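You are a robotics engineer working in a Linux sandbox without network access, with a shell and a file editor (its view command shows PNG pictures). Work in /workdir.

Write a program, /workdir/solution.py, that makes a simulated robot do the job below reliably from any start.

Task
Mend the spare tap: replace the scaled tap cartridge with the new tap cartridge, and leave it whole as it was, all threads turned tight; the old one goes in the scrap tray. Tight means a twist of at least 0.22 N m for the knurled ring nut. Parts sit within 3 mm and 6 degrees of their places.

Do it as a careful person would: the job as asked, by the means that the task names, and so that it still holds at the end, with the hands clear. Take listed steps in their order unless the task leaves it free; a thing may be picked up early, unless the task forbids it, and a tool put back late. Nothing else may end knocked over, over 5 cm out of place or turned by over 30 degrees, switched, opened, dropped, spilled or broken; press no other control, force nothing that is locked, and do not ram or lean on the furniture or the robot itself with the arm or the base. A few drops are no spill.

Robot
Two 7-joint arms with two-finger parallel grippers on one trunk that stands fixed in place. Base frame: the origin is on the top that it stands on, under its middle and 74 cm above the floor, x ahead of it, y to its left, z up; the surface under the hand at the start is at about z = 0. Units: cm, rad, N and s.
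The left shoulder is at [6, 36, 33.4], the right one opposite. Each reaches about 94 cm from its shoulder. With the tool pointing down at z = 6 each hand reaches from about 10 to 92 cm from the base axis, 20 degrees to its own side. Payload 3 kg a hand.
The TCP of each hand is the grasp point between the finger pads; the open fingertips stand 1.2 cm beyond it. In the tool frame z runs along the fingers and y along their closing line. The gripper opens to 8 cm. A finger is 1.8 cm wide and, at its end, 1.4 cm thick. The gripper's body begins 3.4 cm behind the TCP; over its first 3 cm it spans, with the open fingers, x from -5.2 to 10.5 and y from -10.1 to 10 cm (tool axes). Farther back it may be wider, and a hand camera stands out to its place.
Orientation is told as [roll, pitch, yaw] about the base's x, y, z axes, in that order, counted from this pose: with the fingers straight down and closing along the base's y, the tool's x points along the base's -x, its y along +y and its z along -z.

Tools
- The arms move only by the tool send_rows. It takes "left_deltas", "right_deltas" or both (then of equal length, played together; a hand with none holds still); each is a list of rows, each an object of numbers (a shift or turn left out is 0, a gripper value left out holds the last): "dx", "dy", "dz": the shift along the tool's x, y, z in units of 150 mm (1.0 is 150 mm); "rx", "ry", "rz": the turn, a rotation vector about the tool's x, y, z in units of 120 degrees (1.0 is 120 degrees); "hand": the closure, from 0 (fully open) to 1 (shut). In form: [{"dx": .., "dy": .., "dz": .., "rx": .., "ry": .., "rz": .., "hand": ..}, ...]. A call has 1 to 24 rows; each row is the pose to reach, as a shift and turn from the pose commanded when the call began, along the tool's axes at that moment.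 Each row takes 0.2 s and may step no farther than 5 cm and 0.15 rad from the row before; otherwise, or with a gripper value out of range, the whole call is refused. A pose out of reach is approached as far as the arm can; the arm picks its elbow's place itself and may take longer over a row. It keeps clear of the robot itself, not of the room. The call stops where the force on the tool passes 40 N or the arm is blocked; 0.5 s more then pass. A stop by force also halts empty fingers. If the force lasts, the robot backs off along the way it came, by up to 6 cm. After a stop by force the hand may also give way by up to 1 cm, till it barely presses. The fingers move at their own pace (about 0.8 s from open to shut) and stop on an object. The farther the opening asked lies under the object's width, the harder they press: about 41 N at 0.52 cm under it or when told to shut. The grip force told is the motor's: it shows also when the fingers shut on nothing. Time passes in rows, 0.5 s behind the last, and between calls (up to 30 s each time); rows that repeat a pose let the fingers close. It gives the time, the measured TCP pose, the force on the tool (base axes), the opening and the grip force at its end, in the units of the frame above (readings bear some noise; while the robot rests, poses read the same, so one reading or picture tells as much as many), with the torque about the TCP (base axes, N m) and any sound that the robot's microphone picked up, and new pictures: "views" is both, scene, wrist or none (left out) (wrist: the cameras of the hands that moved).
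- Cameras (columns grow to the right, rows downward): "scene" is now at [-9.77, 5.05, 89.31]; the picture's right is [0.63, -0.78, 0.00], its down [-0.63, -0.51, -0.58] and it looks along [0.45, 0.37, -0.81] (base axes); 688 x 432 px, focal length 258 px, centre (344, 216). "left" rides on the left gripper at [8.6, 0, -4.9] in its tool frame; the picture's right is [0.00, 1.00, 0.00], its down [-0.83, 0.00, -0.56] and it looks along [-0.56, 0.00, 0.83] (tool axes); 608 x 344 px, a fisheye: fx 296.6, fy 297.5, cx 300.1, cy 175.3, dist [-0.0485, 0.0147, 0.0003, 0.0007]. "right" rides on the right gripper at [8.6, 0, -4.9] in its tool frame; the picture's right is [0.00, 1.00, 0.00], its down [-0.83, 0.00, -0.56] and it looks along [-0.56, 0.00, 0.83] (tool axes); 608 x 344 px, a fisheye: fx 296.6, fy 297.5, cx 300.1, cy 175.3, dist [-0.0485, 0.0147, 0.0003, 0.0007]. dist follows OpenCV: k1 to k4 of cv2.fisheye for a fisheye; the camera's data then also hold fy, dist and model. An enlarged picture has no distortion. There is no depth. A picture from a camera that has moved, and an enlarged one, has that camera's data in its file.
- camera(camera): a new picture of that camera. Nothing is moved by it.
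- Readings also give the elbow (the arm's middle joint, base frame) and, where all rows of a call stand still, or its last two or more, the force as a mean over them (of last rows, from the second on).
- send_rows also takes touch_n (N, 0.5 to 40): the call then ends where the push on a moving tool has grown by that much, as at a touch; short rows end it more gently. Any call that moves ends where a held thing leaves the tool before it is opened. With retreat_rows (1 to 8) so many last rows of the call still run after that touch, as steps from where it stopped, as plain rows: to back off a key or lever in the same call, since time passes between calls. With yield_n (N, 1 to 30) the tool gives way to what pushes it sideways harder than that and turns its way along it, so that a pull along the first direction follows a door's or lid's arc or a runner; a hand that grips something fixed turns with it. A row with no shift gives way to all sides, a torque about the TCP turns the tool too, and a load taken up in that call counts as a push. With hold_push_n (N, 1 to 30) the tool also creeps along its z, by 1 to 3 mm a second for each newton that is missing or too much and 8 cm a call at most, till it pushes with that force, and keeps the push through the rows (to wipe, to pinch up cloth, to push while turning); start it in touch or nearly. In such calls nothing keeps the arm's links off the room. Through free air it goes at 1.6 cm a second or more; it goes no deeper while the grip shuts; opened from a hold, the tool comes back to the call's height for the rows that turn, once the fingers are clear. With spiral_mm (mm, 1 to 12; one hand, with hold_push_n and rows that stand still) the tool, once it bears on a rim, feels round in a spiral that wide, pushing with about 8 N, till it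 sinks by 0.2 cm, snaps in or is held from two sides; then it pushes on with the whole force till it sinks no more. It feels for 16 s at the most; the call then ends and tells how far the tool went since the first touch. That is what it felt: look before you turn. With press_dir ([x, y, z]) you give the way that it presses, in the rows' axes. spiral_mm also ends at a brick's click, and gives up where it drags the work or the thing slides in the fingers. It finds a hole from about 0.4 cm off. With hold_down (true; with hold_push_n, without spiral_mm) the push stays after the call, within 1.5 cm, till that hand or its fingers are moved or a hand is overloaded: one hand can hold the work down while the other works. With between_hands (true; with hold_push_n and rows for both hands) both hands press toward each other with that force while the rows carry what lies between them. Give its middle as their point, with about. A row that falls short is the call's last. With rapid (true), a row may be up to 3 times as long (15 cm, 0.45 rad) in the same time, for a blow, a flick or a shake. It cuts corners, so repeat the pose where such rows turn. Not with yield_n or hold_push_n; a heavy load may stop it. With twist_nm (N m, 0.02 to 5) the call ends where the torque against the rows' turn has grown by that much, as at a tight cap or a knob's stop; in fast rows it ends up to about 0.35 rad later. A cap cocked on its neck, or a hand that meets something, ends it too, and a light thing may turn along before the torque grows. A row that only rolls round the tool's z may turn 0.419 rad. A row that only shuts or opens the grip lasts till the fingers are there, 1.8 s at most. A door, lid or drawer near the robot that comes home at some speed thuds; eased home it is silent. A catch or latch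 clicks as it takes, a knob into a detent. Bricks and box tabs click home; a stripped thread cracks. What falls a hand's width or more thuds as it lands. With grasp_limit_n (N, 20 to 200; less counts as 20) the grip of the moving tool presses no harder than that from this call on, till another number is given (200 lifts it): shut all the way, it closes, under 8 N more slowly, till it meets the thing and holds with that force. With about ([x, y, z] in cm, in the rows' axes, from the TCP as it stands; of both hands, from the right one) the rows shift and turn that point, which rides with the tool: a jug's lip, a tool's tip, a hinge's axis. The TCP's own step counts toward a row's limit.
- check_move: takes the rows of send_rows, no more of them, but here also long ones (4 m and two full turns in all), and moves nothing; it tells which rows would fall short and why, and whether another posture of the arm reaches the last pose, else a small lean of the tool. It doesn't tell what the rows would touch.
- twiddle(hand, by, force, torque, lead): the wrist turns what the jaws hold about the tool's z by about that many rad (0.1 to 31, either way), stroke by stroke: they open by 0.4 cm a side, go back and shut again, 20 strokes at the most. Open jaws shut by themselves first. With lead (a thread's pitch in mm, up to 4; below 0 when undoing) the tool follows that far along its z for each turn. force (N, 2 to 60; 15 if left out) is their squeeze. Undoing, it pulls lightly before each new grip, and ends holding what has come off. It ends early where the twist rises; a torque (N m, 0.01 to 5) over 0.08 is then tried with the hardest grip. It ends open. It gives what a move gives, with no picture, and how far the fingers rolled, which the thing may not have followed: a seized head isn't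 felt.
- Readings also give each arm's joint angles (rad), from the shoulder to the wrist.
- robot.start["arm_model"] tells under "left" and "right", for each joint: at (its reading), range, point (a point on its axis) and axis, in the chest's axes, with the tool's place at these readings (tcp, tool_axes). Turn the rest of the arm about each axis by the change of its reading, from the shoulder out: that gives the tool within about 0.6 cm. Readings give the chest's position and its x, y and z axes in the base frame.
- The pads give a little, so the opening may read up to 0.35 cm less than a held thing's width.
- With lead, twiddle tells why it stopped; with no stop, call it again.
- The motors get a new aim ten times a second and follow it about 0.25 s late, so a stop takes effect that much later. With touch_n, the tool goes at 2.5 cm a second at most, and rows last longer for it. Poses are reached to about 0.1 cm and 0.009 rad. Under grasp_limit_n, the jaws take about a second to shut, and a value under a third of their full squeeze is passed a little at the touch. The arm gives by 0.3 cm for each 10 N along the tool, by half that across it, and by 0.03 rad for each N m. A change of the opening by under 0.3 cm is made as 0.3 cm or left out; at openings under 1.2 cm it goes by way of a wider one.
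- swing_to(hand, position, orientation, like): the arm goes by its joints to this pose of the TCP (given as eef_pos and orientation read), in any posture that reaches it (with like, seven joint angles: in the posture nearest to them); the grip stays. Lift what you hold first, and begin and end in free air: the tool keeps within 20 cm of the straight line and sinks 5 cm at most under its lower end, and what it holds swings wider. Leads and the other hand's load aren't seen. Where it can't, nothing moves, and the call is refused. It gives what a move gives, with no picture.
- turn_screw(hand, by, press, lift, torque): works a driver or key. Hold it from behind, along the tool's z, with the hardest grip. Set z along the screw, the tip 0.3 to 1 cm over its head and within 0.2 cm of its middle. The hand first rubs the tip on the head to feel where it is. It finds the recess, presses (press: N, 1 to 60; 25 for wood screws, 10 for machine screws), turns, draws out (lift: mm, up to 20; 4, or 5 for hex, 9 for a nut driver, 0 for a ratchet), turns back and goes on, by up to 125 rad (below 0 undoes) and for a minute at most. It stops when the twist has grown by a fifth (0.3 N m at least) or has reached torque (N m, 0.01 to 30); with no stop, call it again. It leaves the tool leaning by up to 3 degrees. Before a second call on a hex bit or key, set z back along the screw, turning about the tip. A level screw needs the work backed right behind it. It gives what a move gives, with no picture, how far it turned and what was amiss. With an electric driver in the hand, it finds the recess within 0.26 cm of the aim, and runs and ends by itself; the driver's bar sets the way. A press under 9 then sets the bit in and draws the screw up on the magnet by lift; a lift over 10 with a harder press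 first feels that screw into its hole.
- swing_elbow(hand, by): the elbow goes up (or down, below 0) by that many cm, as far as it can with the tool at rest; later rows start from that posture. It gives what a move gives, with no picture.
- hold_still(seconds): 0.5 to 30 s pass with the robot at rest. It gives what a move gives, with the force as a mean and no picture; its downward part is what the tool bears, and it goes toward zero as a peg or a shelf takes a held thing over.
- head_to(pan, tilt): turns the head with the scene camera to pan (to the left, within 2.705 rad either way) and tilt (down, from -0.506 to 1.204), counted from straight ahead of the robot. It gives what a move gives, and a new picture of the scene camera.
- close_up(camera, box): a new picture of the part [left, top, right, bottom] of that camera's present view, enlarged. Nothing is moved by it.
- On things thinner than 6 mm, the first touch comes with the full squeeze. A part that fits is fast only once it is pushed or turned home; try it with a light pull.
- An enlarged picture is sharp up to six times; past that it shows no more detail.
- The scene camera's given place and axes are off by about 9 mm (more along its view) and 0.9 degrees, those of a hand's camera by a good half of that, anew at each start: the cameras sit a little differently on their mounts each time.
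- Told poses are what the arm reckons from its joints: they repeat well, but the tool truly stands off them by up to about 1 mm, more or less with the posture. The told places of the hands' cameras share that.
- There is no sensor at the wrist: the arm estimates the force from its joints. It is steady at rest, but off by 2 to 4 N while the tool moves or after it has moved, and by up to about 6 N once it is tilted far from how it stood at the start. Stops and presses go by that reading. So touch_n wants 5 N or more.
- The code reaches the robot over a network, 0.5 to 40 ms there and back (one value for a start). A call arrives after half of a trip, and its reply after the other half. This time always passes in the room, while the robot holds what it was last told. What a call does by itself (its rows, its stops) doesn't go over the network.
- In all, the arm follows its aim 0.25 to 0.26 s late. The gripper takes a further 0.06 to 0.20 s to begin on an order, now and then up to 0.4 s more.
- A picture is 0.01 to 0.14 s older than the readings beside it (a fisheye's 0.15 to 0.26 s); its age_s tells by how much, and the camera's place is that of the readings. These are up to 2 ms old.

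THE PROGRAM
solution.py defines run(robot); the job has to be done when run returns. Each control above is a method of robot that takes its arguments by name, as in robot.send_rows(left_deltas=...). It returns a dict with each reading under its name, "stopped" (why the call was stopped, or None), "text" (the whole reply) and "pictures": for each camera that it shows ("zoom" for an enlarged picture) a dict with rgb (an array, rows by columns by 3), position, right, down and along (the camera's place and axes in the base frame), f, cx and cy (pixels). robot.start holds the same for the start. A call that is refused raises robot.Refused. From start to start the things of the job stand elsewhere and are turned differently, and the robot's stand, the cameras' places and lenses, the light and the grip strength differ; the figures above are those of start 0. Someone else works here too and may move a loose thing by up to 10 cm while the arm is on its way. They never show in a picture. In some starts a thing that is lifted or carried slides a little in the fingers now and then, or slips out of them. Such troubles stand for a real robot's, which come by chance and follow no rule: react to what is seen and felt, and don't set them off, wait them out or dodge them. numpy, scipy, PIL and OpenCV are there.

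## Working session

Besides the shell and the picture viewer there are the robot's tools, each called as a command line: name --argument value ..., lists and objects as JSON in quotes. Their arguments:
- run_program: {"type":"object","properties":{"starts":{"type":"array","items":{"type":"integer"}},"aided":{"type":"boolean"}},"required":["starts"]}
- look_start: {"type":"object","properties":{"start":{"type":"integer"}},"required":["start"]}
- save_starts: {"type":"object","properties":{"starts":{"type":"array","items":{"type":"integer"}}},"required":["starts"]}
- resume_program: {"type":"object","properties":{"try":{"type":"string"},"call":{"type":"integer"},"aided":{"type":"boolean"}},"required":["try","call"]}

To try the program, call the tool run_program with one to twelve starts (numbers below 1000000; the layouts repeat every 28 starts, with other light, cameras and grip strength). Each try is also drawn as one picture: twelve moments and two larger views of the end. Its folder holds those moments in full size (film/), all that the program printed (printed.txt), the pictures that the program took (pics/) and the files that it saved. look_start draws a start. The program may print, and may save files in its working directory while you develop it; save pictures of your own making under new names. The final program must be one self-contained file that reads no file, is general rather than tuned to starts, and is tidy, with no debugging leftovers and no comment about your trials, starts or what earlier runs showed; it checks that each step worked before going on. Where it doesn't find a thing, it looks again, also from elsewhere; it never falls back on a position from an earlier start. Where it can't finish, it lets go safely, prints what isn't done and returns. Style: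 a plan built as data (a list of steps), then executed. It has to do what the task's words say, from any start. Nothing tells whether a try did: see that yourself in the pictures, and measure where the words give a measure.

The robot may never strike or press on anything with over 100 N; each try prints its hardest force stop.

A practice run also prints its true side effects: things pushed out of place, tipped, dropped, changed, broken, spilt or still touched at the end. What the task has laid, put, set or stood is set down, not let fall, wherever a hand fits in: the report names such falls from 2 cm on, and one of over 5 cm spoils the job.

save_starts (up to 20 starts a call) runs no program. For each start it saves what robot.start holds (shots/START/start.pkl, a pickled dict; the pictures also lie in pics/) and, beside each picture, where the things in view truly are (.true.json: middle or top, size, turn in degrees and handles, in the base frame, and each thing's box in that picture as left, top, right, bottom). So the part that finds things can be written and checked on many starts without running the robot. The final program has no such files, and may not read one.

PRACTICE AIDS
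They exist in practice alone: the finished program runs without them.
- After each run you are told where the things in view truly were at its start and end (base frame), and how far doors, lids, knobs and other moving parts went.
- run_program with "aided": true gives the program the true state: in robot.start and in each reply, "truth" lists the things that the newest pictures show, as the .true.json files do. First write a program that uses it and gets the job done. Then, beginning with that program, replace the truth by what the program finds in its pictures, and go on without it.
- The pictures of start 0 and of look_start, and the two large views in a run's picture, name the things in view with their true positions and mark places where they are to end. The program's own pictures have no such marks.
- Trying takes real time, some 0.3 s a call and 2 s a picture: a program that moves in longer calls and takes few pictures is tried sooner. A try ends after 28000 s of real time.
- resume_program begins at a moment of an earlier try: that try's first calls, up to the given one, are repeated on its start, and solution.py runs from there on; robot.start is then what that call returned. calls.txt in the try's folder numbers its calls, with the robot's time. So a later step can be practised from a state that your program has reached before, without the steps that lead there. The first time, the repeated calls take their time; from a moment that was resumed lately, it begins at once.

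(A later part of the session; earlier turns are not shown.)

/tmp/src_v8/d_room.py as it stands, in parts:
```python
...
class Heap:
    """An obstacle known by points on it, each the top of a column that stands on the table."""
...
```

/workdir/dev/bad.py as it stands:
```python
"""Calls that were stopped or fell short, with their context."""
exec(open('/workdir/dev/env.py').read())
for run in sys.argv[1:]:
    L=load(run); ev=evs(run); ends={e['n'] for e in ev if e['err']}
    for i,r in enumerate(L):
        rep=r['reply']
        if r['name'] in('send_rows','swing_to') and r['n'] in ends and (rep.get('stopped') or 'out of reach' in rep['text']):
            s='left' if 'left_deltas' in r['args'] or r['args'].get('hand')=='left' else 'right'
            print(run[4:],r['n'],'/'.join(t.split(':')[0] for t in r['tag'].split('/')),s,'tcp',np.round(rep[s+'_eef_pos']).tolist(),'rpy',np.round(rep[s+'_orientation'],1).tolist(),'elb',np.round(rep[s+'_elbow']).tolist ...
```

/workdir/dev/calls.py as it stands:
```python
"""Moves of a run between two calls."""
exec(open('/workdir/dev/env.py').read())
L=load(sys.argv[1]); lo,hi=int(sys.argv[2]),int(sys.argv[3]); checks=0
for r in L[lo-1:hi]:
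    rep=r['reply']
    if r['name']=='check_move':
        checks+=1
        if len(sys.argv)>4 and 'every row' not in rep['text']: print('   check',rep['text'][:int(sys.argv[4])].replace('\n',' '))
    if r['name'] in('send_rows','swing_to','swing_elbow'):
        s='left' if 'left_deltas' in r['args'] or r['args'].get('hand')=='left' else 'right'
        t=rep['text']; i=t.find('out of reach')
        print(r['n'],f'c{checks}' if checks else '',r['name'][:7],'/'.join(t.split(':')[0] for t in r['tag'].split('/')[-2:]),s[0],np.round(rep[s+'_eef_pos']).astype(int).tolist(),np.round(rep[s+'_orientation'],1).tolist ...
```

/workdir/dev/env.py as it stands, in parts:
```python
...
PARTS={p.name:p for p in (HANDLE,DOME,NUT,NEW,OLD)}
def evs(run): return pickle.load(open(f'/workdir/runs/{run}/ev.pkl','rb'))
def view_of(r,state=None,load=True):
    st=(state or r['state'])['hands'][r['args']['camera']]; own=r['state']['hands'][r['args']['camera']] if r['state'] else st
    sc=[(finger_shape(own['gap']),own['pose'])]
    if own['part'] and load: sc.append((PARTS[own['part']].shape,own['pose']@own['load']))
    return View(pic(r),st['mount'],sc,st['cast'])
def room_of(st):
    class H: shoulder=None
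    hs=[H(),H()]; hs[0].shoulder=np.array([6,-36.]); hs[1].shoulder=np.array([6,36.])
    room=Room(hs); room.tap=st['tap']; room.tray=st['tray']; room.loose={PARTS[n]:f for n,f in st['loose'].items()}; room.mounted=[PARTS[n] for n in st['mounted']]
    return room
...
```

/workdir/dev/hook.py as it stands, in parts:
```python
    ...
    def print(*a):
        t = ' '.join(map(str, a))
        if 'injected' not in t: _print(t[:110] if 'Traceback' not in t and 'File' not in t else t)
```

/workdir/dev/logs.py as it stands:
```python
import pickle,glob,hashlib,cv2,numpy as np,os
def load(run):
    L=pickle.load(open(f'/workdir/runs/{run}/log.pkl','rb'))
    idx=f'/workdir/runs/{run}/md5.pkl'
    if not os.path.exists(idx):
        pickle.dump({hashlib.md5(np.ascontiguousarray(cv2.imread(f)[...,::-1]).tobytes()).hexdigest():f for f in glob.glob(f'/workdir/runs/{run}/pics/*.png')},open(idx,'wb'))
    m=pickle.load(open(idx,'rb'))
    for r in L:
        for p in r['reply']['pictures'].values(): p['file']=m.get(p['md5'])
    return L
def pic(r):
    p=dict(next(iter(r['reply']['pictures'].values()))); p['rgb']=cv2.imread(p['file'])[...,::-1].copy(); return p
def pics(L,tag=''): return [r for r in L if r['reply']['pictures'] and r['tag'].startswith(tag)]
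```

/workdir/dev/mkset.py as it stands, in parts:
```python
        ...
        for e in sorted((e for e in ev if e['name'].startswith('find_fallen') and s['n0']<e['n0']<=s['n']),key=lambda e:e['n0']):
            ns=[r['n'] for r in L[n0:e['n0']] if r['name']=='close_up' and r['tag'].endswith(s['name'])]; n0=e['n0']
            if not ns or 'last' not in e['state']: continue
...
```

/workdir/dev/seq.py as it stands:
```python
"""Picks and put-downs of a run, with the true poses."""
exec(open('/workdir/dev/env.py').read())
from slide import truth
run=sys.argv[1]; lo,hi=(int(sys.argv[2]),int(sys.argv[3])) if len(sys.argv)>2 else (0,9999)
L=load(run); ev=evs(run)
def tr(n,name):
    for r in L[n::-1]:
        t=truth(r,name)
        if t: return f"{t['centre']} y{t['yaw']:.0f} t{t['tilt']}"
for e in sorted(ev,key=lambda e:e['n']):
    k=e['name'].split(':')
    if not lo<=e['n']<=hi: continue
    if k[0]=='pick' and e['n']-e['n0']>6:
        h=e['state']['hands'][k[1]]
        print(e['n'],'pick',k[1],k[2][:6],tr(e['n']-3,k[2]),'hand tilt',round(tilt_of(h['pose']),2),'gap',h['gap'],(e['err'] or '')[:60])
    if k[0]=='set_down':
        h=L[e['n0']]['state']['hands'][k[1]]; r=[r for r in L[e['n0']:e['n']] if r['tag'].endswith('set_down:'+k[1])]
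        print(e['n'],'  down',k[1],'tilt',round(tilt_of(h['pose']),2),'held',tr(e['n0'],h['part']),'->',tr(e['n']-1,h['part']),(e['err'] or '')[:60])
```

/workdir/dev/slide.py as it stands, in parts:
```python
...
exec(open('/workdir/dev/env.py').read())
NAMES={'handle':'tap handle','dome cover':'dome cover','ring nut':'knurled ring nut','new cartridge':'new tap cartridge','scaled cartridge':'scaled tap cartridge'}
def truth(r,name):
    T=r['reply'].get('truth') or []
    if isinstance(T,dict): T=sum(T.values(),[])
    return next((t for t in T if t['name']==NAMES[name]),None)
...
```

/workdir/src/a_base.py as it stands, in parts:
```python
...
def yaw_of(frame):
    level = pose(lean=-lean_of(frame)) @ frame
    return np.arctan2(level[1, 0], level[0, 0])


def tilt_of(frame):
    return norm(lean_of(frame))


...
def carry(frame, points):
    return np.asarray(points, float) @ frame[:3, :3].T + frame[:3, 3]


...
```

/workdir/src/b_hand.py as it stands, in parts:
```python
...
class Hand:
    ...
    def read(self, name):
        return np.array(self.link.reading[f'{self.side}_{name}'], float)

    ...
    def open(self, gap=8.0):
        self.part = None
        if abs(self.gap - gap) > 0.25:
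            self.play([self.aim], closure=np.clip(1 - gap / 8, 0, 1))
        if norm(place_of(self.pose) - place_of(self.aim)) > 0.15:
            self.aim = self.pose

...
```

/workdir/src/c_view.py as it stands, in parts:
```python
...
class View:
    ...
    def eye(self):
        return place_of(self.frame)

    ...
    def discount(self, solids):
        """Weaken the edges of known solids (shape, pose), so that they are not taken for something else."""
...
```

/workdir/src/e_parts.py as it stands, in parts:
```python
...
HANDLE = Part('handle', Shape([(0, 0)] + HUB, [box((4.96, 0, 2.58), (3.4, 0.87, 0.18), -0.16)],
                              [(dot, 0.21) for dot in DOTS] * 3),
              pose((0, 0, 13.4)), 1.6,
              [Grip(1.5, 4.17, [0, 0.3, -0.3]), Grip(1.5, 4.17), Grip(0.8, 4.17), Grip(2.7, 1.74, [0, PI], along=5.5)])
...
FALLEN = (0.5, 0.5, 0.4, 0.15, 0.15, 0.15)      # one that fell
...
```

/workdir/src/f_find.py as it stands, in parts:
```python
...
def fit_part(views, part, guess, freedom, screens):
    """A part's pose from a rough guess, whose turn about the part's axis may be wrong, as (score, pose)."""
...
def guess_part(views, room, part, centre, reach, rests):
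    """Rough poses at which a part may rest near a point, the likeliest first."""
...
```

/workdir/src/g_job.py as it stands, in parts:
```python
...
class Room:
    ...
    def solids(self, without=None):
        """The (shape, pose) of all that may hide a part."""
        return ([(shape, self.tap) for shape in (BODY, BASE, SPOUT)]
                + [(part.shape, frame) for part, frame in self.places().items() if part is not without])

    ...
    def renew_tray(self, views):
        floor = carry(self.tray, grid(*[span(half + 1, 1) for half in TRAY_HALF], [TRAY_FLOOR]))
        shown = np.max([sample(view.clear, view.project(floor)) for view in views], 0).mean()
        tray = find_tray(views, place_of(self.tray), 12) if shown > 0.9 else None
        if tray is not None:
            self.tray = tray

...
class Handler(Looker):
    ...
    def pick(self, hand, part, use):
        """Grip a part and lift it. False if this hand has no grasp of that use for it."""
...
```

```bash
cd /workdir && cat > dev/cands.py <<'E'
"""Candidate fits of logged searches, labelled by the truth."""
exec(open('/workdir/dev/env.py').read())
import collections,functools,multiprocessing as mp
cv2.setNumThreads(1)
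load=functools.lru_cache(2)(load)
def middle(part,f): return carry(f,(3.37,0,1.65) if part is HANDLE else part.middle if not part.keyed else (0,0,4.2))
def setup(o):
    L=load(o['run']); views=[view_of(L[n-1],load=False) for n in o['ns']]; st=L[o['ns'][-1]-1]['state']; room=room_of(st)
    R=pickle.load(open(f"/workdir/runs/{o['run']}/room.pkl",'rb'))
    if R['pts'] is not None: room.clutter=[Heap(R['pts'],0.5)]
    room.loose.pop(PARTS[o['part']],None)
    cs=[]
    for v in views:
        h,w=v.rgb.shape[:2]; d=v.frame[:3,:3]@np.r_[(np.array([w,h])/2-v.centre)/v.focal,1]; cs.append(v.eye+d*(4-v.eye[2])/d[2])
    SH=np.array([(0, 0), (-14, 0), (0, -18), (0, 18), (-14, -18), (-14, 18), (14, 0), (-14, -36), (4, -36)])+o['last'][:2]
    c=SH[norm(SH-np.mean(cs,0)[:2],axis=1).argmin()]
    return views,room,PARTS[o['part']],np.r_[c,4]
def work(o):
    views,room,part,centre=setup(o)
    room.renew_tray(views)
    for v in views: v.discount(room.solids())
    guesses=guess_part(views,room,part,centre,13,part.rests)[:10]
    fits=[fit_part(views,part,g,FALLEN,room.solids(part)) for g in guesses]
    t=o['true']
    return dict(o,centre=centre,tray=room.tray,inside=t is not None and np.abs(np.array(t['centre'][:2])-centre[:2]).max()<12,
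                fits=[(s,f,t is not None and norm(middle(part,f)-t['centre'])<1.3) for s,f in fits])
if __name__=='__main__':
    S=pickle.load(open('/tmp/set.pkl','rb')); seen=collections.Counter(); pick=[]
    for o in S:
        key=(o['run'],o['part'],tuple(np.round(o['true']['centre'][:2])) if o['true'] else None); seen[key]+=1
        if seen[key]<=(9 if o['run'][:3]=='036' else 3): pick.append(o)
    print(len(pick))
    with mp.Pool(2) as p: out=p.map(work,pick,4)
    pickle.dump(out,open(sys.argv[1],'wb'))
E
time OMP_NUM_THREADS=1 OPENBLAS_NUM_THREADS=1 timeout 3000 python dev/cands.py /tmp/c0.pkl
```

```text
292
Still running in the background as job /tmp/bash_jobs.1000/6beac522fbf1 (pid 10914).
```

```bash
cd /workdir && python dev/seq.py 036_start88 170 660| cut -c1-170; echo; python dev/seq.py 036_start93 170 300 | cut -c1-170; python dev/bad.py 036_start99 | cut -c1-250
```

```text
180   down right tilt 0.01 held [31.9, 10.9, 8.5] y-60 t1 -> [31.8, 11.0, 4.6] y-60 t0 
198 pick right new ca [22.2, 26.4, 4.2] y131 t0 hand tilt 0.0 gap 0.87 
211   down right tilt 0.01 held [25.1, 33.1, 8.3] y179 t1 -> [25.2, 33.2, 4.2] y179 t0 
230 pick right new ca [25.2, 33.2, 4.2] y179 t0 hand tilt 0.0 gap 0.84 
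243   down right tilt 0.01 held [25.1, 33.1, 8.3] y179 t1 -> [25.1, 33.2, 4.2] y179 t0 
262 pick right new ca [25.1, 33.2, 4.2] y179 t0 hand tilt 0.0 gap 0.87 
275   down right tilt 0.01 held [25.0, 33.1, 8.2] y180 t0 -> [25.0, 33.1, 4.2] y-180 t0 
295 pick right new ca [25.0, 33.1, 4.2] y-180 t0 hand tilt 0.01 gap 0.87 
308   down right tilt 0.01 held [25.0, 33.1, 8.3] y180 t1 -> [25.1, 33.0, 4.2] y180 t0 
328 pick right new ca [25.1, 33.0, 4.2] y180 t0 hand tilt 0.01 gap 0.87 
341   down right tilt 0.0 held [25.1, 33.1, 8.3] y180 t0 -> [25.2, 33.2, 4.2] y180 t0 
361 pick right new ca [25.2, 33.2, 4.2] y180 t0 hand tilt 0.0 gap 0.87 
374   down right tilt 0.01 held [25.1, 33.1, 8.2] y180 t0 -> [25.1, 33.1, 4.2] y180 t0 
393 pick right new ca [25.1, 33.1, 4.2] y180 t0 hand tilt 0.0 gap 0.87 
406   down right tilt 0.01 held [25.0, 33.1, 8.2] y179 t0 -> [25.0, 33.1, 4.2] y180 t0 
428 pick right new ca [25.0, 33.1, 4.2] y180 t0 hand tilt 0.0 gap 0.87 
441   down right tilt 0.01 held [25.0, 33.1, 8.2] y180 t0 -> [25.1, 33.1, 4.2] y180 t0 
460 pick right new ca [25.1, 33.1, 4.2] y180 t0 hand tilt 0.0 gap 0.87 
473   down right tilt 0.01 held [25.0, 31.6, 8.2] y179 t0 -> [25.1, 31.6, 4.2] y179 t0 
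493 pick right new ca [25.1, 31.6, 4.2] y179 t0 hand tilt 0.01 gap 0.87 
506   down right tilt 0.01 held [26.5, 19.6, 8.3] y179 t1 -> [26.5, 19.6, 4.2] y179 t0 
521 pick right new ca [26.5, 19.6, 4.2] y179 t0 hand tilt 0.01 gap 0.84 
549 pick right ring n [38.9, -3.1, 1.2] y-97 t0 hand tilt 0.01 gap 3.77 
613 pick right dome c [17.5, 6.1, 1.1] y-120 t0 hand tilt 0.0 gap 4.7 
643 pick right handle [16.0, 16.2, 1.7] y-59 t0 hand tilt 0.0 gap 4.15 

175   down right tilt 0.0 held [20.6, 18.7, 8.6] y-90 t0 -> [20.6, 18.8, 4.6] y-90 t0 
194 pick right new ca [29.7, 37.4, 4.2] y118 t0 hand tilt 0.0 gap 0.86 
230   down right tilt 0.03 held [25.4, 31.6, 7.9] y-151 t1 -> [25.5, 31.8, 4.2] y-151 t0 
242 pick right new ca [25.5, 31.8, 4.2] y-151 t0 hand tilt 0.0 gap 0.86 
271 pick right ring n [28.1, 8.9, 1.2] y79 t0 hand tilt 0.01 gap 3.76 
start99 194 mount/hold/take/pick/grip right tcp [40.0, 44.0, 10.0] rpy [-0.0, 0.6, -1.8] elb [26.0, -10.0, 35.0] q [0.8, 1.3, 0.7, 1.0, -0.8, 0.5, -3.0] F [1.0, 1.0, -1.0] | and): the force on the tool changed by as much as was asked; the commanded p
```

```bash
cd /workdir && python dev/calls.py 036_start88 243 262 230 | cut -c1-250; python dev/calls.py 036_start93 195 228 | cut -c1-220; python - <<'E'
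exec(open('/workdir/dev/env.py').read())
from slide import truth
L=load('036_start93')
for r in L[196:222]:
    t=truth(r,'new cartridge'); h=r['state']['hands']['right']
    if t and r['name'] in('close_up','send_rows') and h['part']:
        f=h['pose']@h['load']
        print(r['n'],t['centre'],t['yaw'],t['tilt'],'est',carry(f,(0,0,4.2)).round(2),round(np.degrees(yaw_of(f))-180),round(np.degrees(tilt_of(f)),1),r['reply']['text'][r['reply']['text'].find('spiral'):][:150] if 'spiral' in r['reply']['text'] else '')
print([ (e['name'],e['fits']) for e in evs('036_start93') if 194<e['n']<222 and e['name'].startswith('sight')])
E
```

```text
   check right hand would fall short: row 3, 4 (row 3: the arm would meet the robot's body; short by 1.8 cm and 0.0 rad; another posture of the arm reaches the last pose)
   check right hand would fall short: row 4, 5 (row 4: the arm would meet the robot's body; short by 1.8 cm and 0.0 rad; another posture of the arm reaches the last pose)
   check right hand would fall short: row 3, 4 (row 3: the arm would meet the robot's body; short by 1.8 cm and 0.0 rad; another posture of the arm reaches the last pose)
   check right hand would fall short: row 4, 5 (row 4: the arm would meet the robot's body; short by 1.8 cm and 0.0 rad; another posture of the arm reaches the last pose)
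   check right hand would fall short: row 7, 8 (row 7: the arm would meet the robot's body; short by 0.3 cm and 0.0 rad; another posture of the arm reaches the last pose)
   check right hand would fall short: row 8, 9 (row 8: the arm would meet the robot's body; short by 0.3 cm and 0.0 rad; another posture of the arm reaches the last pose)
252 c8 send_ro approach/travel r [25, 33, 16] [0.0, 0.0, 3.1] e [16, -11, 52] q [1.1, 0.7, 0.2, 1.5, -0.2, 1.0, -1.7]  
255  send_ro pick/grip r [25, 33, 15] [0.0, 0.0, 3.1] e [16, -11, 52] q [1.1, 0.7, 0.2, 1.5, -0.2, 1.0, -1.7]  
256  send_ro pick/grip r [25, 33, 15] [-0.0, -0.0, 3.1] e [16, -11, 52] q [1.1, 0.7, 0.2, 1.5, -0.2, 1.0, -1.7]  
257  send_ro pick/grip r [25, 33, 10] [-0.0, -0.0, 3.1] e [17, -10, 49] q [1.1, 0.8, 0.2, 1.5, -0.2, 0.9, -1.7]  
260  send_ro pick/grip r [25, 33, 7] [-0.0, -0.0, 3.1] e [17, -9, 48] q [1.1, 0.9, 0.2, 1.5, -0.2, 0.8, -1.7]  
261  send_ro pick/grip r [25, 33, 7] [-0.0, -0.0, 3.1] e [17, -9, 48] q [1.1, 0.9, 0.2, 1.5, -0.2, 0.8, -1.7]  
262  send_ro take/pick r [25, 33, 9] [-0.0, -0.0, 3.1] e [17, -10, 49] q [1.1, 0.8, 0.2, 1.5, -0.2, 0.9, -1.7]  
198 c1 send_ro mount/travel r [36, 26, 21] [0.0, 0.0, 1.6] e [13, -14, 56] q [1.4, 0.6, -0.3, 1.6, 0.2, 1.0, -0.5]  
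202  send_ro mount r [35, 26, 19] [0.0, 0.0, 1.6] e [13, -13, 56] q [1.3, 0.6, -0.3, 1.6, 0.2, 1.0, -0.5]  
203  send_ro mount/insert r [35, 26, 18] [0.0, 0.0, 1.6] e [14, -13, 55] q [1.3, 0.6, -0.3, 1.6, 0.2, 0.9, -0.5] stopped in row 6 (right hand): the force on the tool changed by as much as was a 
204  send_ro mount/insert r [35, 25, 18] [-0.0, 0.0, 1.6] e [13, -14, 56] q [1.3, 0.6, -0.2, 1.7, 0.1, 0.9, -0.5]  
207  send_ro mount/insert r [35, 25, 18] [-0.0, -0.0, 1.6] e [13, -14, 56] q [1.3, 0.6, -0.2, 1.7, 0.1, 0.9, -0.5] stopped in row 3 (right hand): the force on the tool changed by as much as was a 
208  send_ro mount/insert r [35, 25, 18] [-0.0, -0.0, 1.6] e [14, -14, 56] q [1.3, 0.5, -0.2, 1.7, 0.1, 0.8, -0.5]  
211  send_ro mount/insert r [35, 25, 18] [-0.0, -0.0, 1.6] e [14, -14, 56] q [1.3, 0.5, -0.2, 1.7, 0.1, 0.8, -0.5] stopped in row 3 (right hand): the force on the tool changed by as much as was a 
212  send_ro mount/insert r [36, 25, 18] [-0.0, -0.0, 1.6] e [15, -14, 56] q [1.2, 0.5, -0.1, 1.7, 0.1, 0.9, -0.5]  
217  send_ro come_free r [36, 25, 26] [-0.0, -0.0, 1.6] e [14, -17, 58] q [1.2, 0.4, -0.1, 1.7, 0.1, 1.0, -0.5]  
222 c2 send_ro set_aside/travel r [25, 32, 11] [-0.0, 0.0, 2.1] e [13, -9, 51] q [1.3, 0.7, -0.0, 1.5, -0.0, 0.9, -0.8]  
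225  send_ro set_aside/set_down r [26, 32, 8] [-0.0, 0.0, 2.1] e [13, -8, 49] q [1.3, 0.8, -0.0, 1.5, -0.0, 0.8, -0.8]  
226  send_ro set_aside/set_down r [26, 32, 7] [-0.0, 0.0, 2.1] e [13, -8, 49] q [1.3, 0.8, -0.0, 1.5, -0.0, 0.8, -0.8] stopped in row 7 (right hand): the force on the tool changed by as much as was a 
227  send_ro set_aside/set_down r [26, 32, 7] [-0.0, 0.0, 2.1] e [13, -8, 49] q [1.3, 0.8, -0.0, 1.5, -0.0, 0.8, -0.8]  
228  send_ro set_aside/set_down r [25, 32, 15] [-0.0, 0.0, 2.1] e [13, -11, 53] q [1.3, 0.7, -0.0, 1.5, -0.0, 1.0, -0.8]  
198 [35.6, 25.6, 17.4] 180.0 1 est [35.6  25.49 17.38] 0 0.1 
200 [35.6, 25.6, 17.4] 180.0 1 est [35.61 25.5  17.38] 0 0.1 
201 [35.6, 25.6, 17.4] 180.0 1 est [35.67 25.47 17.43] 0 0.1 
202 [35.5, 25.7, 15.8] 180.0 1 est [35.56 25.5  15.83] 0 0.1 
203 [35.5, 25.6, 15.1] 180.0 1 est [35.56 25.52 15.12] 0 0.1 
204 [35.4, 25.3, 14.9] 180.0 5 est [35.39 24.87 14.77] 0 1.6 
206 [35.3, 25.3, 14.9] -180.0 5 est [35.36 24.88 14.77] 0 1.7 
207 [35.3, 25.3, 14.9] -180.0 5 est [35.33 25.13 14.78] 0 2.8 
208 [35.4, 25.2, 14.8] 179.0 7 est [35.5  25.04 14.67] -1 4.5 
210 [35.4, 25.2, 14.8] 179.0 7 est [35.51 25.04 14.67] -1 4.5 
211 [35.5, 25.2, 14.8] 179.0 7 est [35.54 25.05 14.71] 0 4.5 
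212 [35.6, 25.3, 14.9] -178.0 5 est [35.67 25.27 14.75] -358 4.3 
214 [35.6, 25.3, 14.9] -178.0 5 est [35.68 25.28 14.75] -358 4.3 
217 [35.8, 25.1, 22.6] -179.0 5 est [35.86 25.01 22.49] -359 3.0 
219 [35.8, 25.2, 22.6] -179.0 5 est [35.86 25.02 22.49] -359 3.0 
222 [25.5, 31.7, 8.0] -151.0 1 est [25.53 31.66  7.83] -331 0.4 
[('sight_load:right', [0.5, 0.38, 0.23, 0.17, 0.15, 0.37]), ('sight_load:right', [0.5, 0.31, 0.23, 0.18, 0.16, 0.36]), ('sight_tap:right', [0.26]), ('sight_load:right', [0.29, 0.15, 0.12, 0.13, 0.15, 0.28]), ('sight_load:right', [0.36, 0.16, 0.13, 0.09, 0.1, 0.32]), ('sight_load:right', [0.34, 0.19, 0.14, 0.11, 0.12, 0.29]), ('sight_load:right', [0.41, 0.18, 0.19, 0.12, 0.11, 0.3])]
```

```bash
cd /workdir; ls; ls /tmp/bash_jobs.1000/6beac522fbf1; cat /tmp/bash_jobs.1000/6beac522fbf1/rc 2>/dev/null; tail -5 /tmp/bash_jobs.1000/6beac522fbf1/stdout; ls -la /tmp/c0.pkl; wc -l src/*
```

```text
dev
pics
runs
shots
solution.py
src
start0
tune1.txt
tune2.txt
pid
stderr
stdout
waiter
292
  112 src/a_base.py
  249 src/b_hand.py
  261 src/c_view.py
   81 src/d_room.py
  141 src/e_parts.py
  187 src/f_find.py
  874 src/g_job.py
 1905 totalls: cannot access '/tmp/c0.pkl': No such file or directory
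```

```bash
cd /workdir; cat src/a_base.py src/c_view.py src/d_room.py
```

```text
"""Mend the spare tap: take off handle, dome and ring nut, swap the cartridge, put all back.

Poses are 4 x 4 matrices in the base frame, in cm. A part's frame has its origin under its axis,
z up and x along its lever or key. A hand's frame has its origin at the TCP, z up toward the wrist,
y along the closing line, and the camera on the side of -x.
"""
import re
from collections import namedtuple
from contextlib import contextmanager, suppress
from dataclasses import dataclass, replace
from functools import cached_property, lru_cache
from itertools import islice

import cv2
import numpy as np
from numpy.linalg import inv, norm
from scipy.optimize import least_squares
from scipy.spatial import cKDTree
from scipy.spatial.transform import Rotation

PI = np.pi
UP = np.array([0.0, 0.0, 1.0])


class Setback(Exception):
    """A step went wrong in a way that a new try may mend."""


class Misheld(Setback):
    """A part lies in the fingers so that it has to be put down and taken anew."""


class Failure(Exception):
    """The job cannot be finished."""


# ---------------------------------------------------------------- poses

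def rotation(vector):
    return Rotation.from_rotvec(vector).as_matrix()


def pose(at=(0, 0, 0), yaw=0.0, lean=(0, 0)):
    """A frame turned by yaw about the vertical, then leant by a level rotation vector."""
    frame = np.eye(4)
    frame[:3, :3] = rotation([lean[0], lean[1], 0]) @ rotation([0, 0, yaw])
    frame[:3, 3] = at
    return frame


def lean_of(frame):
    up = frame[:3, 2]
    side = np.hypot(up[0], up[1])
    if side < 1e-9:
        return np.array([0.0 if up[2] > 0 else PI, 0.0])
    return np.array([-up[1], up[0]]) * np.arctan2(side, up[2]) / side


def yaw_of(frame):
    level = pose(lean=-lean_of(frame)) @ frame
    return np.arctan2(level[1, 0], level[0, 0])


def tilt_of(frame):
    return norm(lean_of(frame))


def place_of(frame):
    return frame[:3, 3]


def apart(one, other):
    """The level distance between two frames."""
    return norm((place_of(one) - place_of(other))[:2])


def raised(frame, by):
    return pose((0, 0, by)) @ frame


def backed(frame, by):
    """A hand's pose, drawn back along its own axis."""
    return frame @ pose((0, 0, by))


def pitched(angle):
    return pose(lean=(0, angle))


def wrap(angle):
    return (angle + PI) % (2 * PI) - PI


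def corner(one, other, opposite):
    """A triangle's angle between two of its sides."""
    return np.arccos(np.clip((one ** 2 + other ** 2 - opposite ** 2) / (2 * one * other), -1, 1))


def carry(frame, points):
    return np.asarray(points, float) @ frame[:3, :3].T + frame[:3, 3]


def grid(*axes):
    return np.stack(np.meshgrid(*axes, indexing='ij'), -1).reshape(-1, len(axes))


def span(reach, step):
    """Evenly spaced values from -reach to reach, with 0 among them."""
    count = int(np.ceil(reach / step - 1e-9))
    return np.linspace(-reach, reach, 2 * count + 1)


# ---------------------------------------------------------------- pictures

def told_frame(picture):
    frame = pose(picture['position'])
    axes = np.stack([picture['right'], picture['down'], picture['along']], 1)
    frame[:3, :3] = Rotation.from_matrix(axes).as_matrix()
    return frame


def nudge(change):
    """A frame from a shift and a rotation vector."""
    frame = pose(change[:3])
    frame[:3, :3] = rotation(change[3:])
    return frame


def blur(image, sigma):
    return cv2.GaussianBlur(image, (0, 0), sigma)


def disc(radius):
    size = 2 * int(round(radius)) + 1
    return cv2.getStructuringElement(cv2.MORPH_ELLIPSE, (size, size))


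def sample(image, pixels):
    """The image's values at pixels of any array shape; zero outside it."""
    flat = np.asarray(pixels, np.float32).reshape(-1, 2)
    padded = np.resize(flat, (len(flat) // 2048 + 1, 2048, 2))
    values = cv2.remap(image, padded, None, cv2.INTER_LINEAR).reshape(-1, *image.shape[2:])
    return values[:len(flat)].reshape(*pixels.shape[:-1], *image.shape[2:])


class View:
    """A picture with its camera, and the solids (shape, pose) that the hand carries before it."""

    def __init__(self, picture, mount=np.eye(4), screens=(), cast=(0, 0, 0)):
        self.rgb = np.asarray(picture['rgb'], np.uint8)
        self.told = told_frame(picture)
        self.frame = self.told @ mount
        self.screens, self.cast = list(screens), np.float32(cast)
        self.f = picture['f']
        self.focal = np.array([picture['f'], picture.get('fy', picture['f'])])
        self.centre = np.array([picture['cx'], picture['cy']])
        self.bend = picture['dist'] if picture.get('model') == 'fisheye' else None
        self.fields = {}

    @property
    def eye(self):
        return place_of(self.frame)

    def project(self, points):
        local = (points - self.eye) @ self.frame[:3, :3]
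        if self.bend is None:
            return local[..., :2] / np.maximum(local[..., 2:], 1e-3) * self.focal + self.centre
        off = np.hypot(local[..., :1], local[..., 1:2]) + 1e-9
        angle = np.arctan2(off, local[..., 2:])
        angle = angle * np.polyval([*self.bend[::-1], 1], angle * angle)
        return local[..., :2] * angle / off * self.focal + self.centre

    def shows(self, pixels):
        return np.all((pixels > 3) & (pixels < np.array(self.rgb.shape[1::-1]) - 4), axis=-1)

    def scale_at(self, point):
        """Pixels for each cm at a point."""
        depth = norm(point - self.eye)
        return self.f / (depth if self.bend is not None else max((point - self.eye) @ self.frame[:3, 2], 1.0))

    @cached_property
    def shade(self):
        """Logarithmic colours, in which a shadow changes all channels alike."""
        return np.log(blur(self.rgb.astype(np.float32), 1.0) + 12)

    @cached_property
    def tints(self):
        """The same without the colour cast of camera and light."""
        return self.shade - self.cast

    @cached_property
    def detail(self):
        grey = self.shade.mean(2)
        return grey - blur(grey, 2.5)

    @cached_property
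    def clear(self):
        """1 where the picture shows the room, 0 at its dark rim and on the screens."""
        mask = (self.rgb.max(2) > 3).astype(np.uint8)
        mask = cv2.morphologyEx(mask, cv2.MORPH_CLOSE, disc(6))
        for shape, at in self.screens:
            for piece in shape.pieces:
                corners = self.project(carry(at, piece))
                cv2.fillConvexPoly(mask, cv2.convexHull(np.clip(corners, -3000, 3000).astype(np.int32)), 0)
        return cv2.erode(mask, disc(8), borderValue=0).astype(np.float32)

    def edges(self, sigma=0):
        """Edge strength (0 to 1) times the doubled direction of the edge's normal, spread by sigma pixels."""
        if not self.fields:
            du, dv = (cv2.Sobel(self.shade, cv2.CV_32F, *order, scale=1 / 8) for order in ((1, 0), (0, 1)))
            field = np.dstack([(du * du - dv * dv).sum(2), 2 * (du * dv).sum(2)])
            size = norm(field, axis=2) + 1e-12
            steep = np.sqrt(size)
            crest = (steep / cv2.dilate(steep, disc(2))) ** 4
            floor = max(3.5 * np.median(steep), 0.012)
            self.fields[0] = field * (crest / (size + floor ** 2))[..., None].astype(np.float32)
        if sigma not in self.fields:
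            self.fields[sigma] = blur(self.fields[0], sigma) * np.float32(np.hypot(sigma, 0.7) / 0.7)
        return self.fields[sigma]

    def discount(self, solids):
        """Weaken the edges of known solids (shape, pose), so that they are not taken for something else."""
        weight = np.ones(self.rgb.shape[:2], np.float32)
        for shape, at in solids:
            radius = int(np.ceil(0.17 * self.scale_at(place_of(at))))
            for pixel in self.project(carry(at, shape.outline(self, at, 5000, solids)[0])):
                cv2.circle(weight, np.rint(pixel).astype(int).tolist(), radius, 0.2, -1)
        self.fields = {0: self.edges() * weight[..., None]}


# ---------------------------------------------------------------- shapes, and fitting them to pictures

class Shape:
    """A solid made of a turned profile, (radius, height) from the foot round the outside, and of boxes.

    rings are further level circles, (centre, radius), that show on it.
    """

    CELL = 0.02

    def __init__(self, profile=(), boxes=(), rings=(), step=0.15):
        self.profile = np.array(profile, float).reshape(-1, 2)
        self.boxes = [(frame, inv(frame), np.array(half)) for frame, half in boxes]
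        self.section = np.zeros((1, 1), np.uint8)
        points, tangents, rings, self.flanks = [], [], list(rings), np.zeros((0, 4))
        if len(profile):
            self.section = np.zeros((self.profile.max(0)[::-1] / self.CELL + 4).astype(int), np.uint8)
            cv2.fillPoly(self.section, [np.rint(self.profile / self.CELL + [0, 1]).astype(np.int32)], 1)
            self.section = cv2.erode(self.section, disc(2))
            sides = np.roll(self.profile, -1, 0) - self.profile
            slopes = np.arctan2(sides[:, 1], sides[:, 0])
            for (radius, height), side, slope, before in zip(self.profile, sides, slopes, np.roll(slopes, 1)):
                for part in np.arange(0.5, max(norm(side) / step, 1)) / max(np.ceil(norm(side) / step), 1):
                    flank = [*((radius, height) + part * side), np.sin(slope), -np.cos(slope)]
                    self.flanks = np.vstack([self.flanks, flank])
                if radius > 0 and abs(wrap(slope - before)) > 0.4:
                    rings.append(((0, 0, height), radius))
        for centre, radius in rings:
            ring = np.exp(2j * PI * np.linspace(0, 1, max(int(2 * PI * radius / step), 20), endpoint=False))
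            points.append(np.stack([ring.real, ring.imag, np.zeros(len(ring))], 1) * radius + centre)
            tangents.append(np.stack([-ring.imag, ring.real, np.zeros(len(ring))], 1))
        self.pieces = [np.concatenate(points)] if points else []
        for frame, _, half in self.boxes:
            self.pieces.append(carry(frame, grid(*[(-size, size) for size in half])))
            for axis in range(3):
                lines = [span(half[k] - step / 2, step) if k == axis else [-half[k], half[k]] for k in range(3)]
                points.append(carry(frame, grid(*lines)))
                tangents.append(np.tile(frame[:3, axis], (len(points[-1]), 1)))
        self.creases = np.concatenate(points), np.concatenate(tangents)
        self.reach = norm(self.creases[0], axis=1).max()

    def holds(self, points):
        cell = np.rint(np.stack([points[..., 2] / self.CELL + 1, np.hypot(points[..., 0], points[..., 1]) / self.CELL]))
        rows, columns = (np.clip(index, 0, size - 1).astype(int) for index, size in zip(cell, self.section.shape))
        inside = self.section[rows, columns] > 0
        for _, back, half in self.boxes:
            inside |= np.all(np.abs(carry(back, points)) < half - 0.02, axis=-1)
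        return inside

    def hides(self, points, eye):
        toward = (eye - points) / norm(eye - points, axis=1, keepdims=True)
        nearest = -np.sum(points * toward, 1)
        close = norm(points + nearest[:, None] * toward, axis=1) < self.reach + 0.5
        steps = np.maximum(nearest[close, None] - self.reach, 0) + np.arange(0, 2 * self.reach, 0.17)
        hidden = np.zeros(len(points), bool)
        hidden[close] = self.holds(points[close, None] + steps[..., None] * toward[close, None]).any(1)
        return hidden

    def outline(self, view, frame, most=1000, screens=()):
        """Points and tangents, in the shape's frame, of the edges that a view would show."""
        eye = carry(inv(frame), view.eye)
        radius, height, out, up = self.flanks[np.abs(self.flanks[:, 2]) > 0.05].T
        cosine = (radius - up * (eye[2] - height) / out) / max(np.hypot(*eye[:2]), 1e-6)
        points, tangents = [self.creases[0]], [self.creases[1]]
        for sign in (1, -1):
            side = np.exp(1j * (np.arctan2(eye[1], eye[0]) + sign * np.arccos(np.clip(cosine, -1, 1))))
            limb = np.stack([radius * side.real, radius * side.imag, height], 1)
            along = np.cross(np.stack([out * side.real, out * side.imag, up], 1), eye - limb)
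            points.append(limb[np.abs(cosine) < 1])
            tangents.append((along / norm(along, axis=1, keepdims=True))[np.abs(cosine) < 1])
        points, tangents = np.concatenate(points), np.concatenate(tangents)
        every = max(len(points) // (2 * most), 1)
        points, tangents = points[::every], tangents[::every]
        ray = (eye - points) / norm(eye - points, axis=1, keepdims=True)
        seen = view.shows(view.project(carry(frame, points))) & (np.abs(np.sum(ray * tangents, 1)) < 0.93)
        for shape, at in [(self, frame), *view.screens, *screens]:
            seen[seen] = ~shape.hides(carry(inv(at) @ frame, points[seen]), carry(inv(at), view.eye))
        return points[seen], tangents[seen]


class Group:
    """Shapes that keep their places in one frame, among other solids (shape, pose) that may hide them."""

    def __init__(self, members, screens=()):
        self.members, self.screens = list(members), list(screens)

    def outline(self, view, frame, most=1000):
        points, tangents = [], []
        for shape, at in self.members:
            others = [(other, frame @ place) for other, place in self.members if other is not shape]
            own, along = shape.outline(view, frame @ at, most, others + self.screens)
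            points.append(carry(at, own))
            tangents.append(along @ at[:3, :3].T)
        return np.concatenate(points), np.concatenate(tangents)


def trace(view, frames, points, tangents):
    """Pixels and unit normals of an outline, for one pose or a stack of poses."""
    turned = np.swapaxes(frames[..., :3, :3], -1, -2)
    placed = points @ turned + frames[..., None, :3, 3]
    pixels = view.project(placed)
    along = view.project(placed + 0.02 * tangents @ turned) - pixels
    return pixels, along[..., ::-1] * [1, -1] / (norm(along, axis=-1, keepdims=True) + 1e-9)


def response(field, pixels, normals):
    """How well the picture's edges at the pixels agree with the normals."""
    value = sample(field, pixels)
    u, v = normals[..., 0], normals[..., 1]
    return np.minimum(value[..., 0] * (u * u - v * v) + value[..., 1] * 2 * u * v, 1.0)


def refine(views, shape, frame, freedom, pivot=None, reach=0.3):
    """Draw a pose onto the pictures' edges; gives it with a score from 0 to 1.

    freedom: how far it may shift along and turn about the axes of pivot (its own frame if left out).
    """
    pivot = frame if pivot is None else pivot
    freedom, change, local = np.array(freedom, float), np.zeros(6), inv(pivot) @ frame
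    free = np.flatnonzero(freedom)
    for number, width in enumerate(np.geomspace(reach, 0.02, 9)):
        if number % 3 == 0:
            outlines = [shape.outline(view, frame) for view in views]
        slopes, misses, found = [np.diag(1 / freedom[free])], [-change[free] / freedom[free]], []
        for view, outline in zip(views, outlines):
            scale = view.scale_at(place_of(frame))
            sigma = max(width * scale, 1.0)
            pixels, normals = trace(view, frame, *outline)
            offsets = span(2.5 * sigma, 0.7)
            agree = response(view.edges(), pixels[:, None] + offsets[:, None] * normals[:, None], normals[:, None])
            agree = np.maximum(agree, 0) * np.exp(-0.5 * (offsets / (1.3 * sigma)) ** 2)
            weight = agree ** 4 + 1e-12
            found.append(agree.max(1))
            trust = found[-1] / (4 * sigma)
            moved = np.stack([pivot @ nudge(change + 1e-3 * np.eye(6)[k]) @ local for k in free])
            slopes.append(trust[:, None] * np.sum((trace(view, moved, *outline)[0] - pixels) * normals, -1).T * 1e3)
            misses.append(trust * (weight @ offsets) / weight.sum(1))
        change[free] += np.linalg.lstsq(np.concatenate(slopes), np.concatenate(misses), rcond=None)[0]
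        frame = pivot @ nudge(change) @ local
    found = np.concatenate(found)
    return frame, found.sum() / (len(found) + 15)


# ---------------------------------------------------------------- room for the hand

class Block:
    """An obstacle: a rounded rectangle in plan, solid from the table up to its top."""

    def __init__(self, frame, half, radius, top):
        self.back = inv(pose((*place_of(frame)[:2], 0), yaw_of(frame)))
        self.half, self.radius, self.top = np.array(half, float), radius, top

    def beside(self, points):
        over = np.abs(carry(self.back, points)[..., :2]) - self.half
        return norm(np.maximum(over, 0), axis=-1) + np.minimum(over.max(-1), 0) - self.radius

    def distance(self, points):
        side, above = self.beside(points), points[..., 2] - self.top
        return np.hypot(np.maximum(side, 0), np.maximum(above, 0)) + np.minimum(np.maximum(side, above), 0)


class Heap:
    """An obstacle known by points on it, each the top of a column that stands on the table."""

    def __init__(self, points, cell):
        cells = np.unique(np.round(points / cell), axis=0) * cell
        columns = [cells[cells[:, 2] >= drop] - drop * UP for drop in np.arange(0, cells[:, 2].max() + 0.1, 2 * cell)]
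        self.tree = cKDTree(np.unique(np.concatenate(columns), axis=0))
        self.feet = cKDTree(cells[:, :2])
        self.margin, self.top = cell / 2, cells[:, 2].max()

    def beside(self, points):
        return self.feet.query(points[..., :2])[0] - self.margin

    def distance(self, points):
        return np.minimum(self.tree.query(points, distance_upper_bound=4)[0], 4) - self.margin


def clearance(obstacles, points):
    """The least distance between points and obstacles, counted up to 3 cm."""
    return min(obstacle.distance(points[points[:, 2] < obstacle.top + 3]).min(initial=3.0) for obstacle in obstacles)


def near(goal):
    """Where a hand turns in toward a pose: it comes straight down to here, and goes on along its axis."""
    return backed(goal, 2.6)


def hover(goal):
    return raised(near(goal), 5.4)


def swept(goal, points):
    """Where a hand's points pass on its way in to a pose."""
    steps = (0, 1.3, 2.6) if tilt_of(goal) > 0.05 else (0,)
    return np.concatenate([carry(backed(goal, by), points) for by in steps])


def slab(xs, ys, z, step=1.0):
    return grid(*[np.linspace(a, b, int(np.ceil(abs(b - a) / step)) + 1) for a, b in (xs, ys)], [z])


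def plate(radius, z):
    rings = [(r * np.cos(a), r * np.sin(a), z) for r in (radius / 2, radius) for a in span(PI, 2.5 / r)[1:]]
    return np.array(rings)


HAND_BODY = np.concatenate([
    slab((-3.2, 3.2), (-10.1, 10.1), 3.4, 1.3), slab((-3.2, 3.2), (-10.1, 10.1), 6.5, 2.2),     # the gripper's body
    slab((3.2, 5.2), (-2.2, 2.2), 3.4), slab((5.2, 5.2), (-2.2, 2.2), 6.5, 2.2),                # the box on its back
    slab((-11.5, -3.2), (-2.2, 2.2), 3.6, 1.3), slab((-11.5, -7.0), (-2.2, 2.2), 7.0, 2.3),     # the camera
    plate(7.0, 11.0), plate(7.0, 15.0), plate(7.5, 19.0)])                                      # the wrist


@lru_cache(maxsize=64)
def hand_points(gap):
    """Points all over the underside of a hand."""
    inner = gap / 2
    finger = np.concatenate([slab((-0.9, 0.9), (inner, inner + 1.4), -1.2, 0.9),
                             slab((-1.0, 1.0), (inner + 1.2, inner + 2.2), 1.0),
                             slab((-1.0, 1.0), (inner + 2.2, inner + 3.2), 2.4)])
    return np.concatenate([HAND_BODY, finger, finger * [1, -1, 1]])
```

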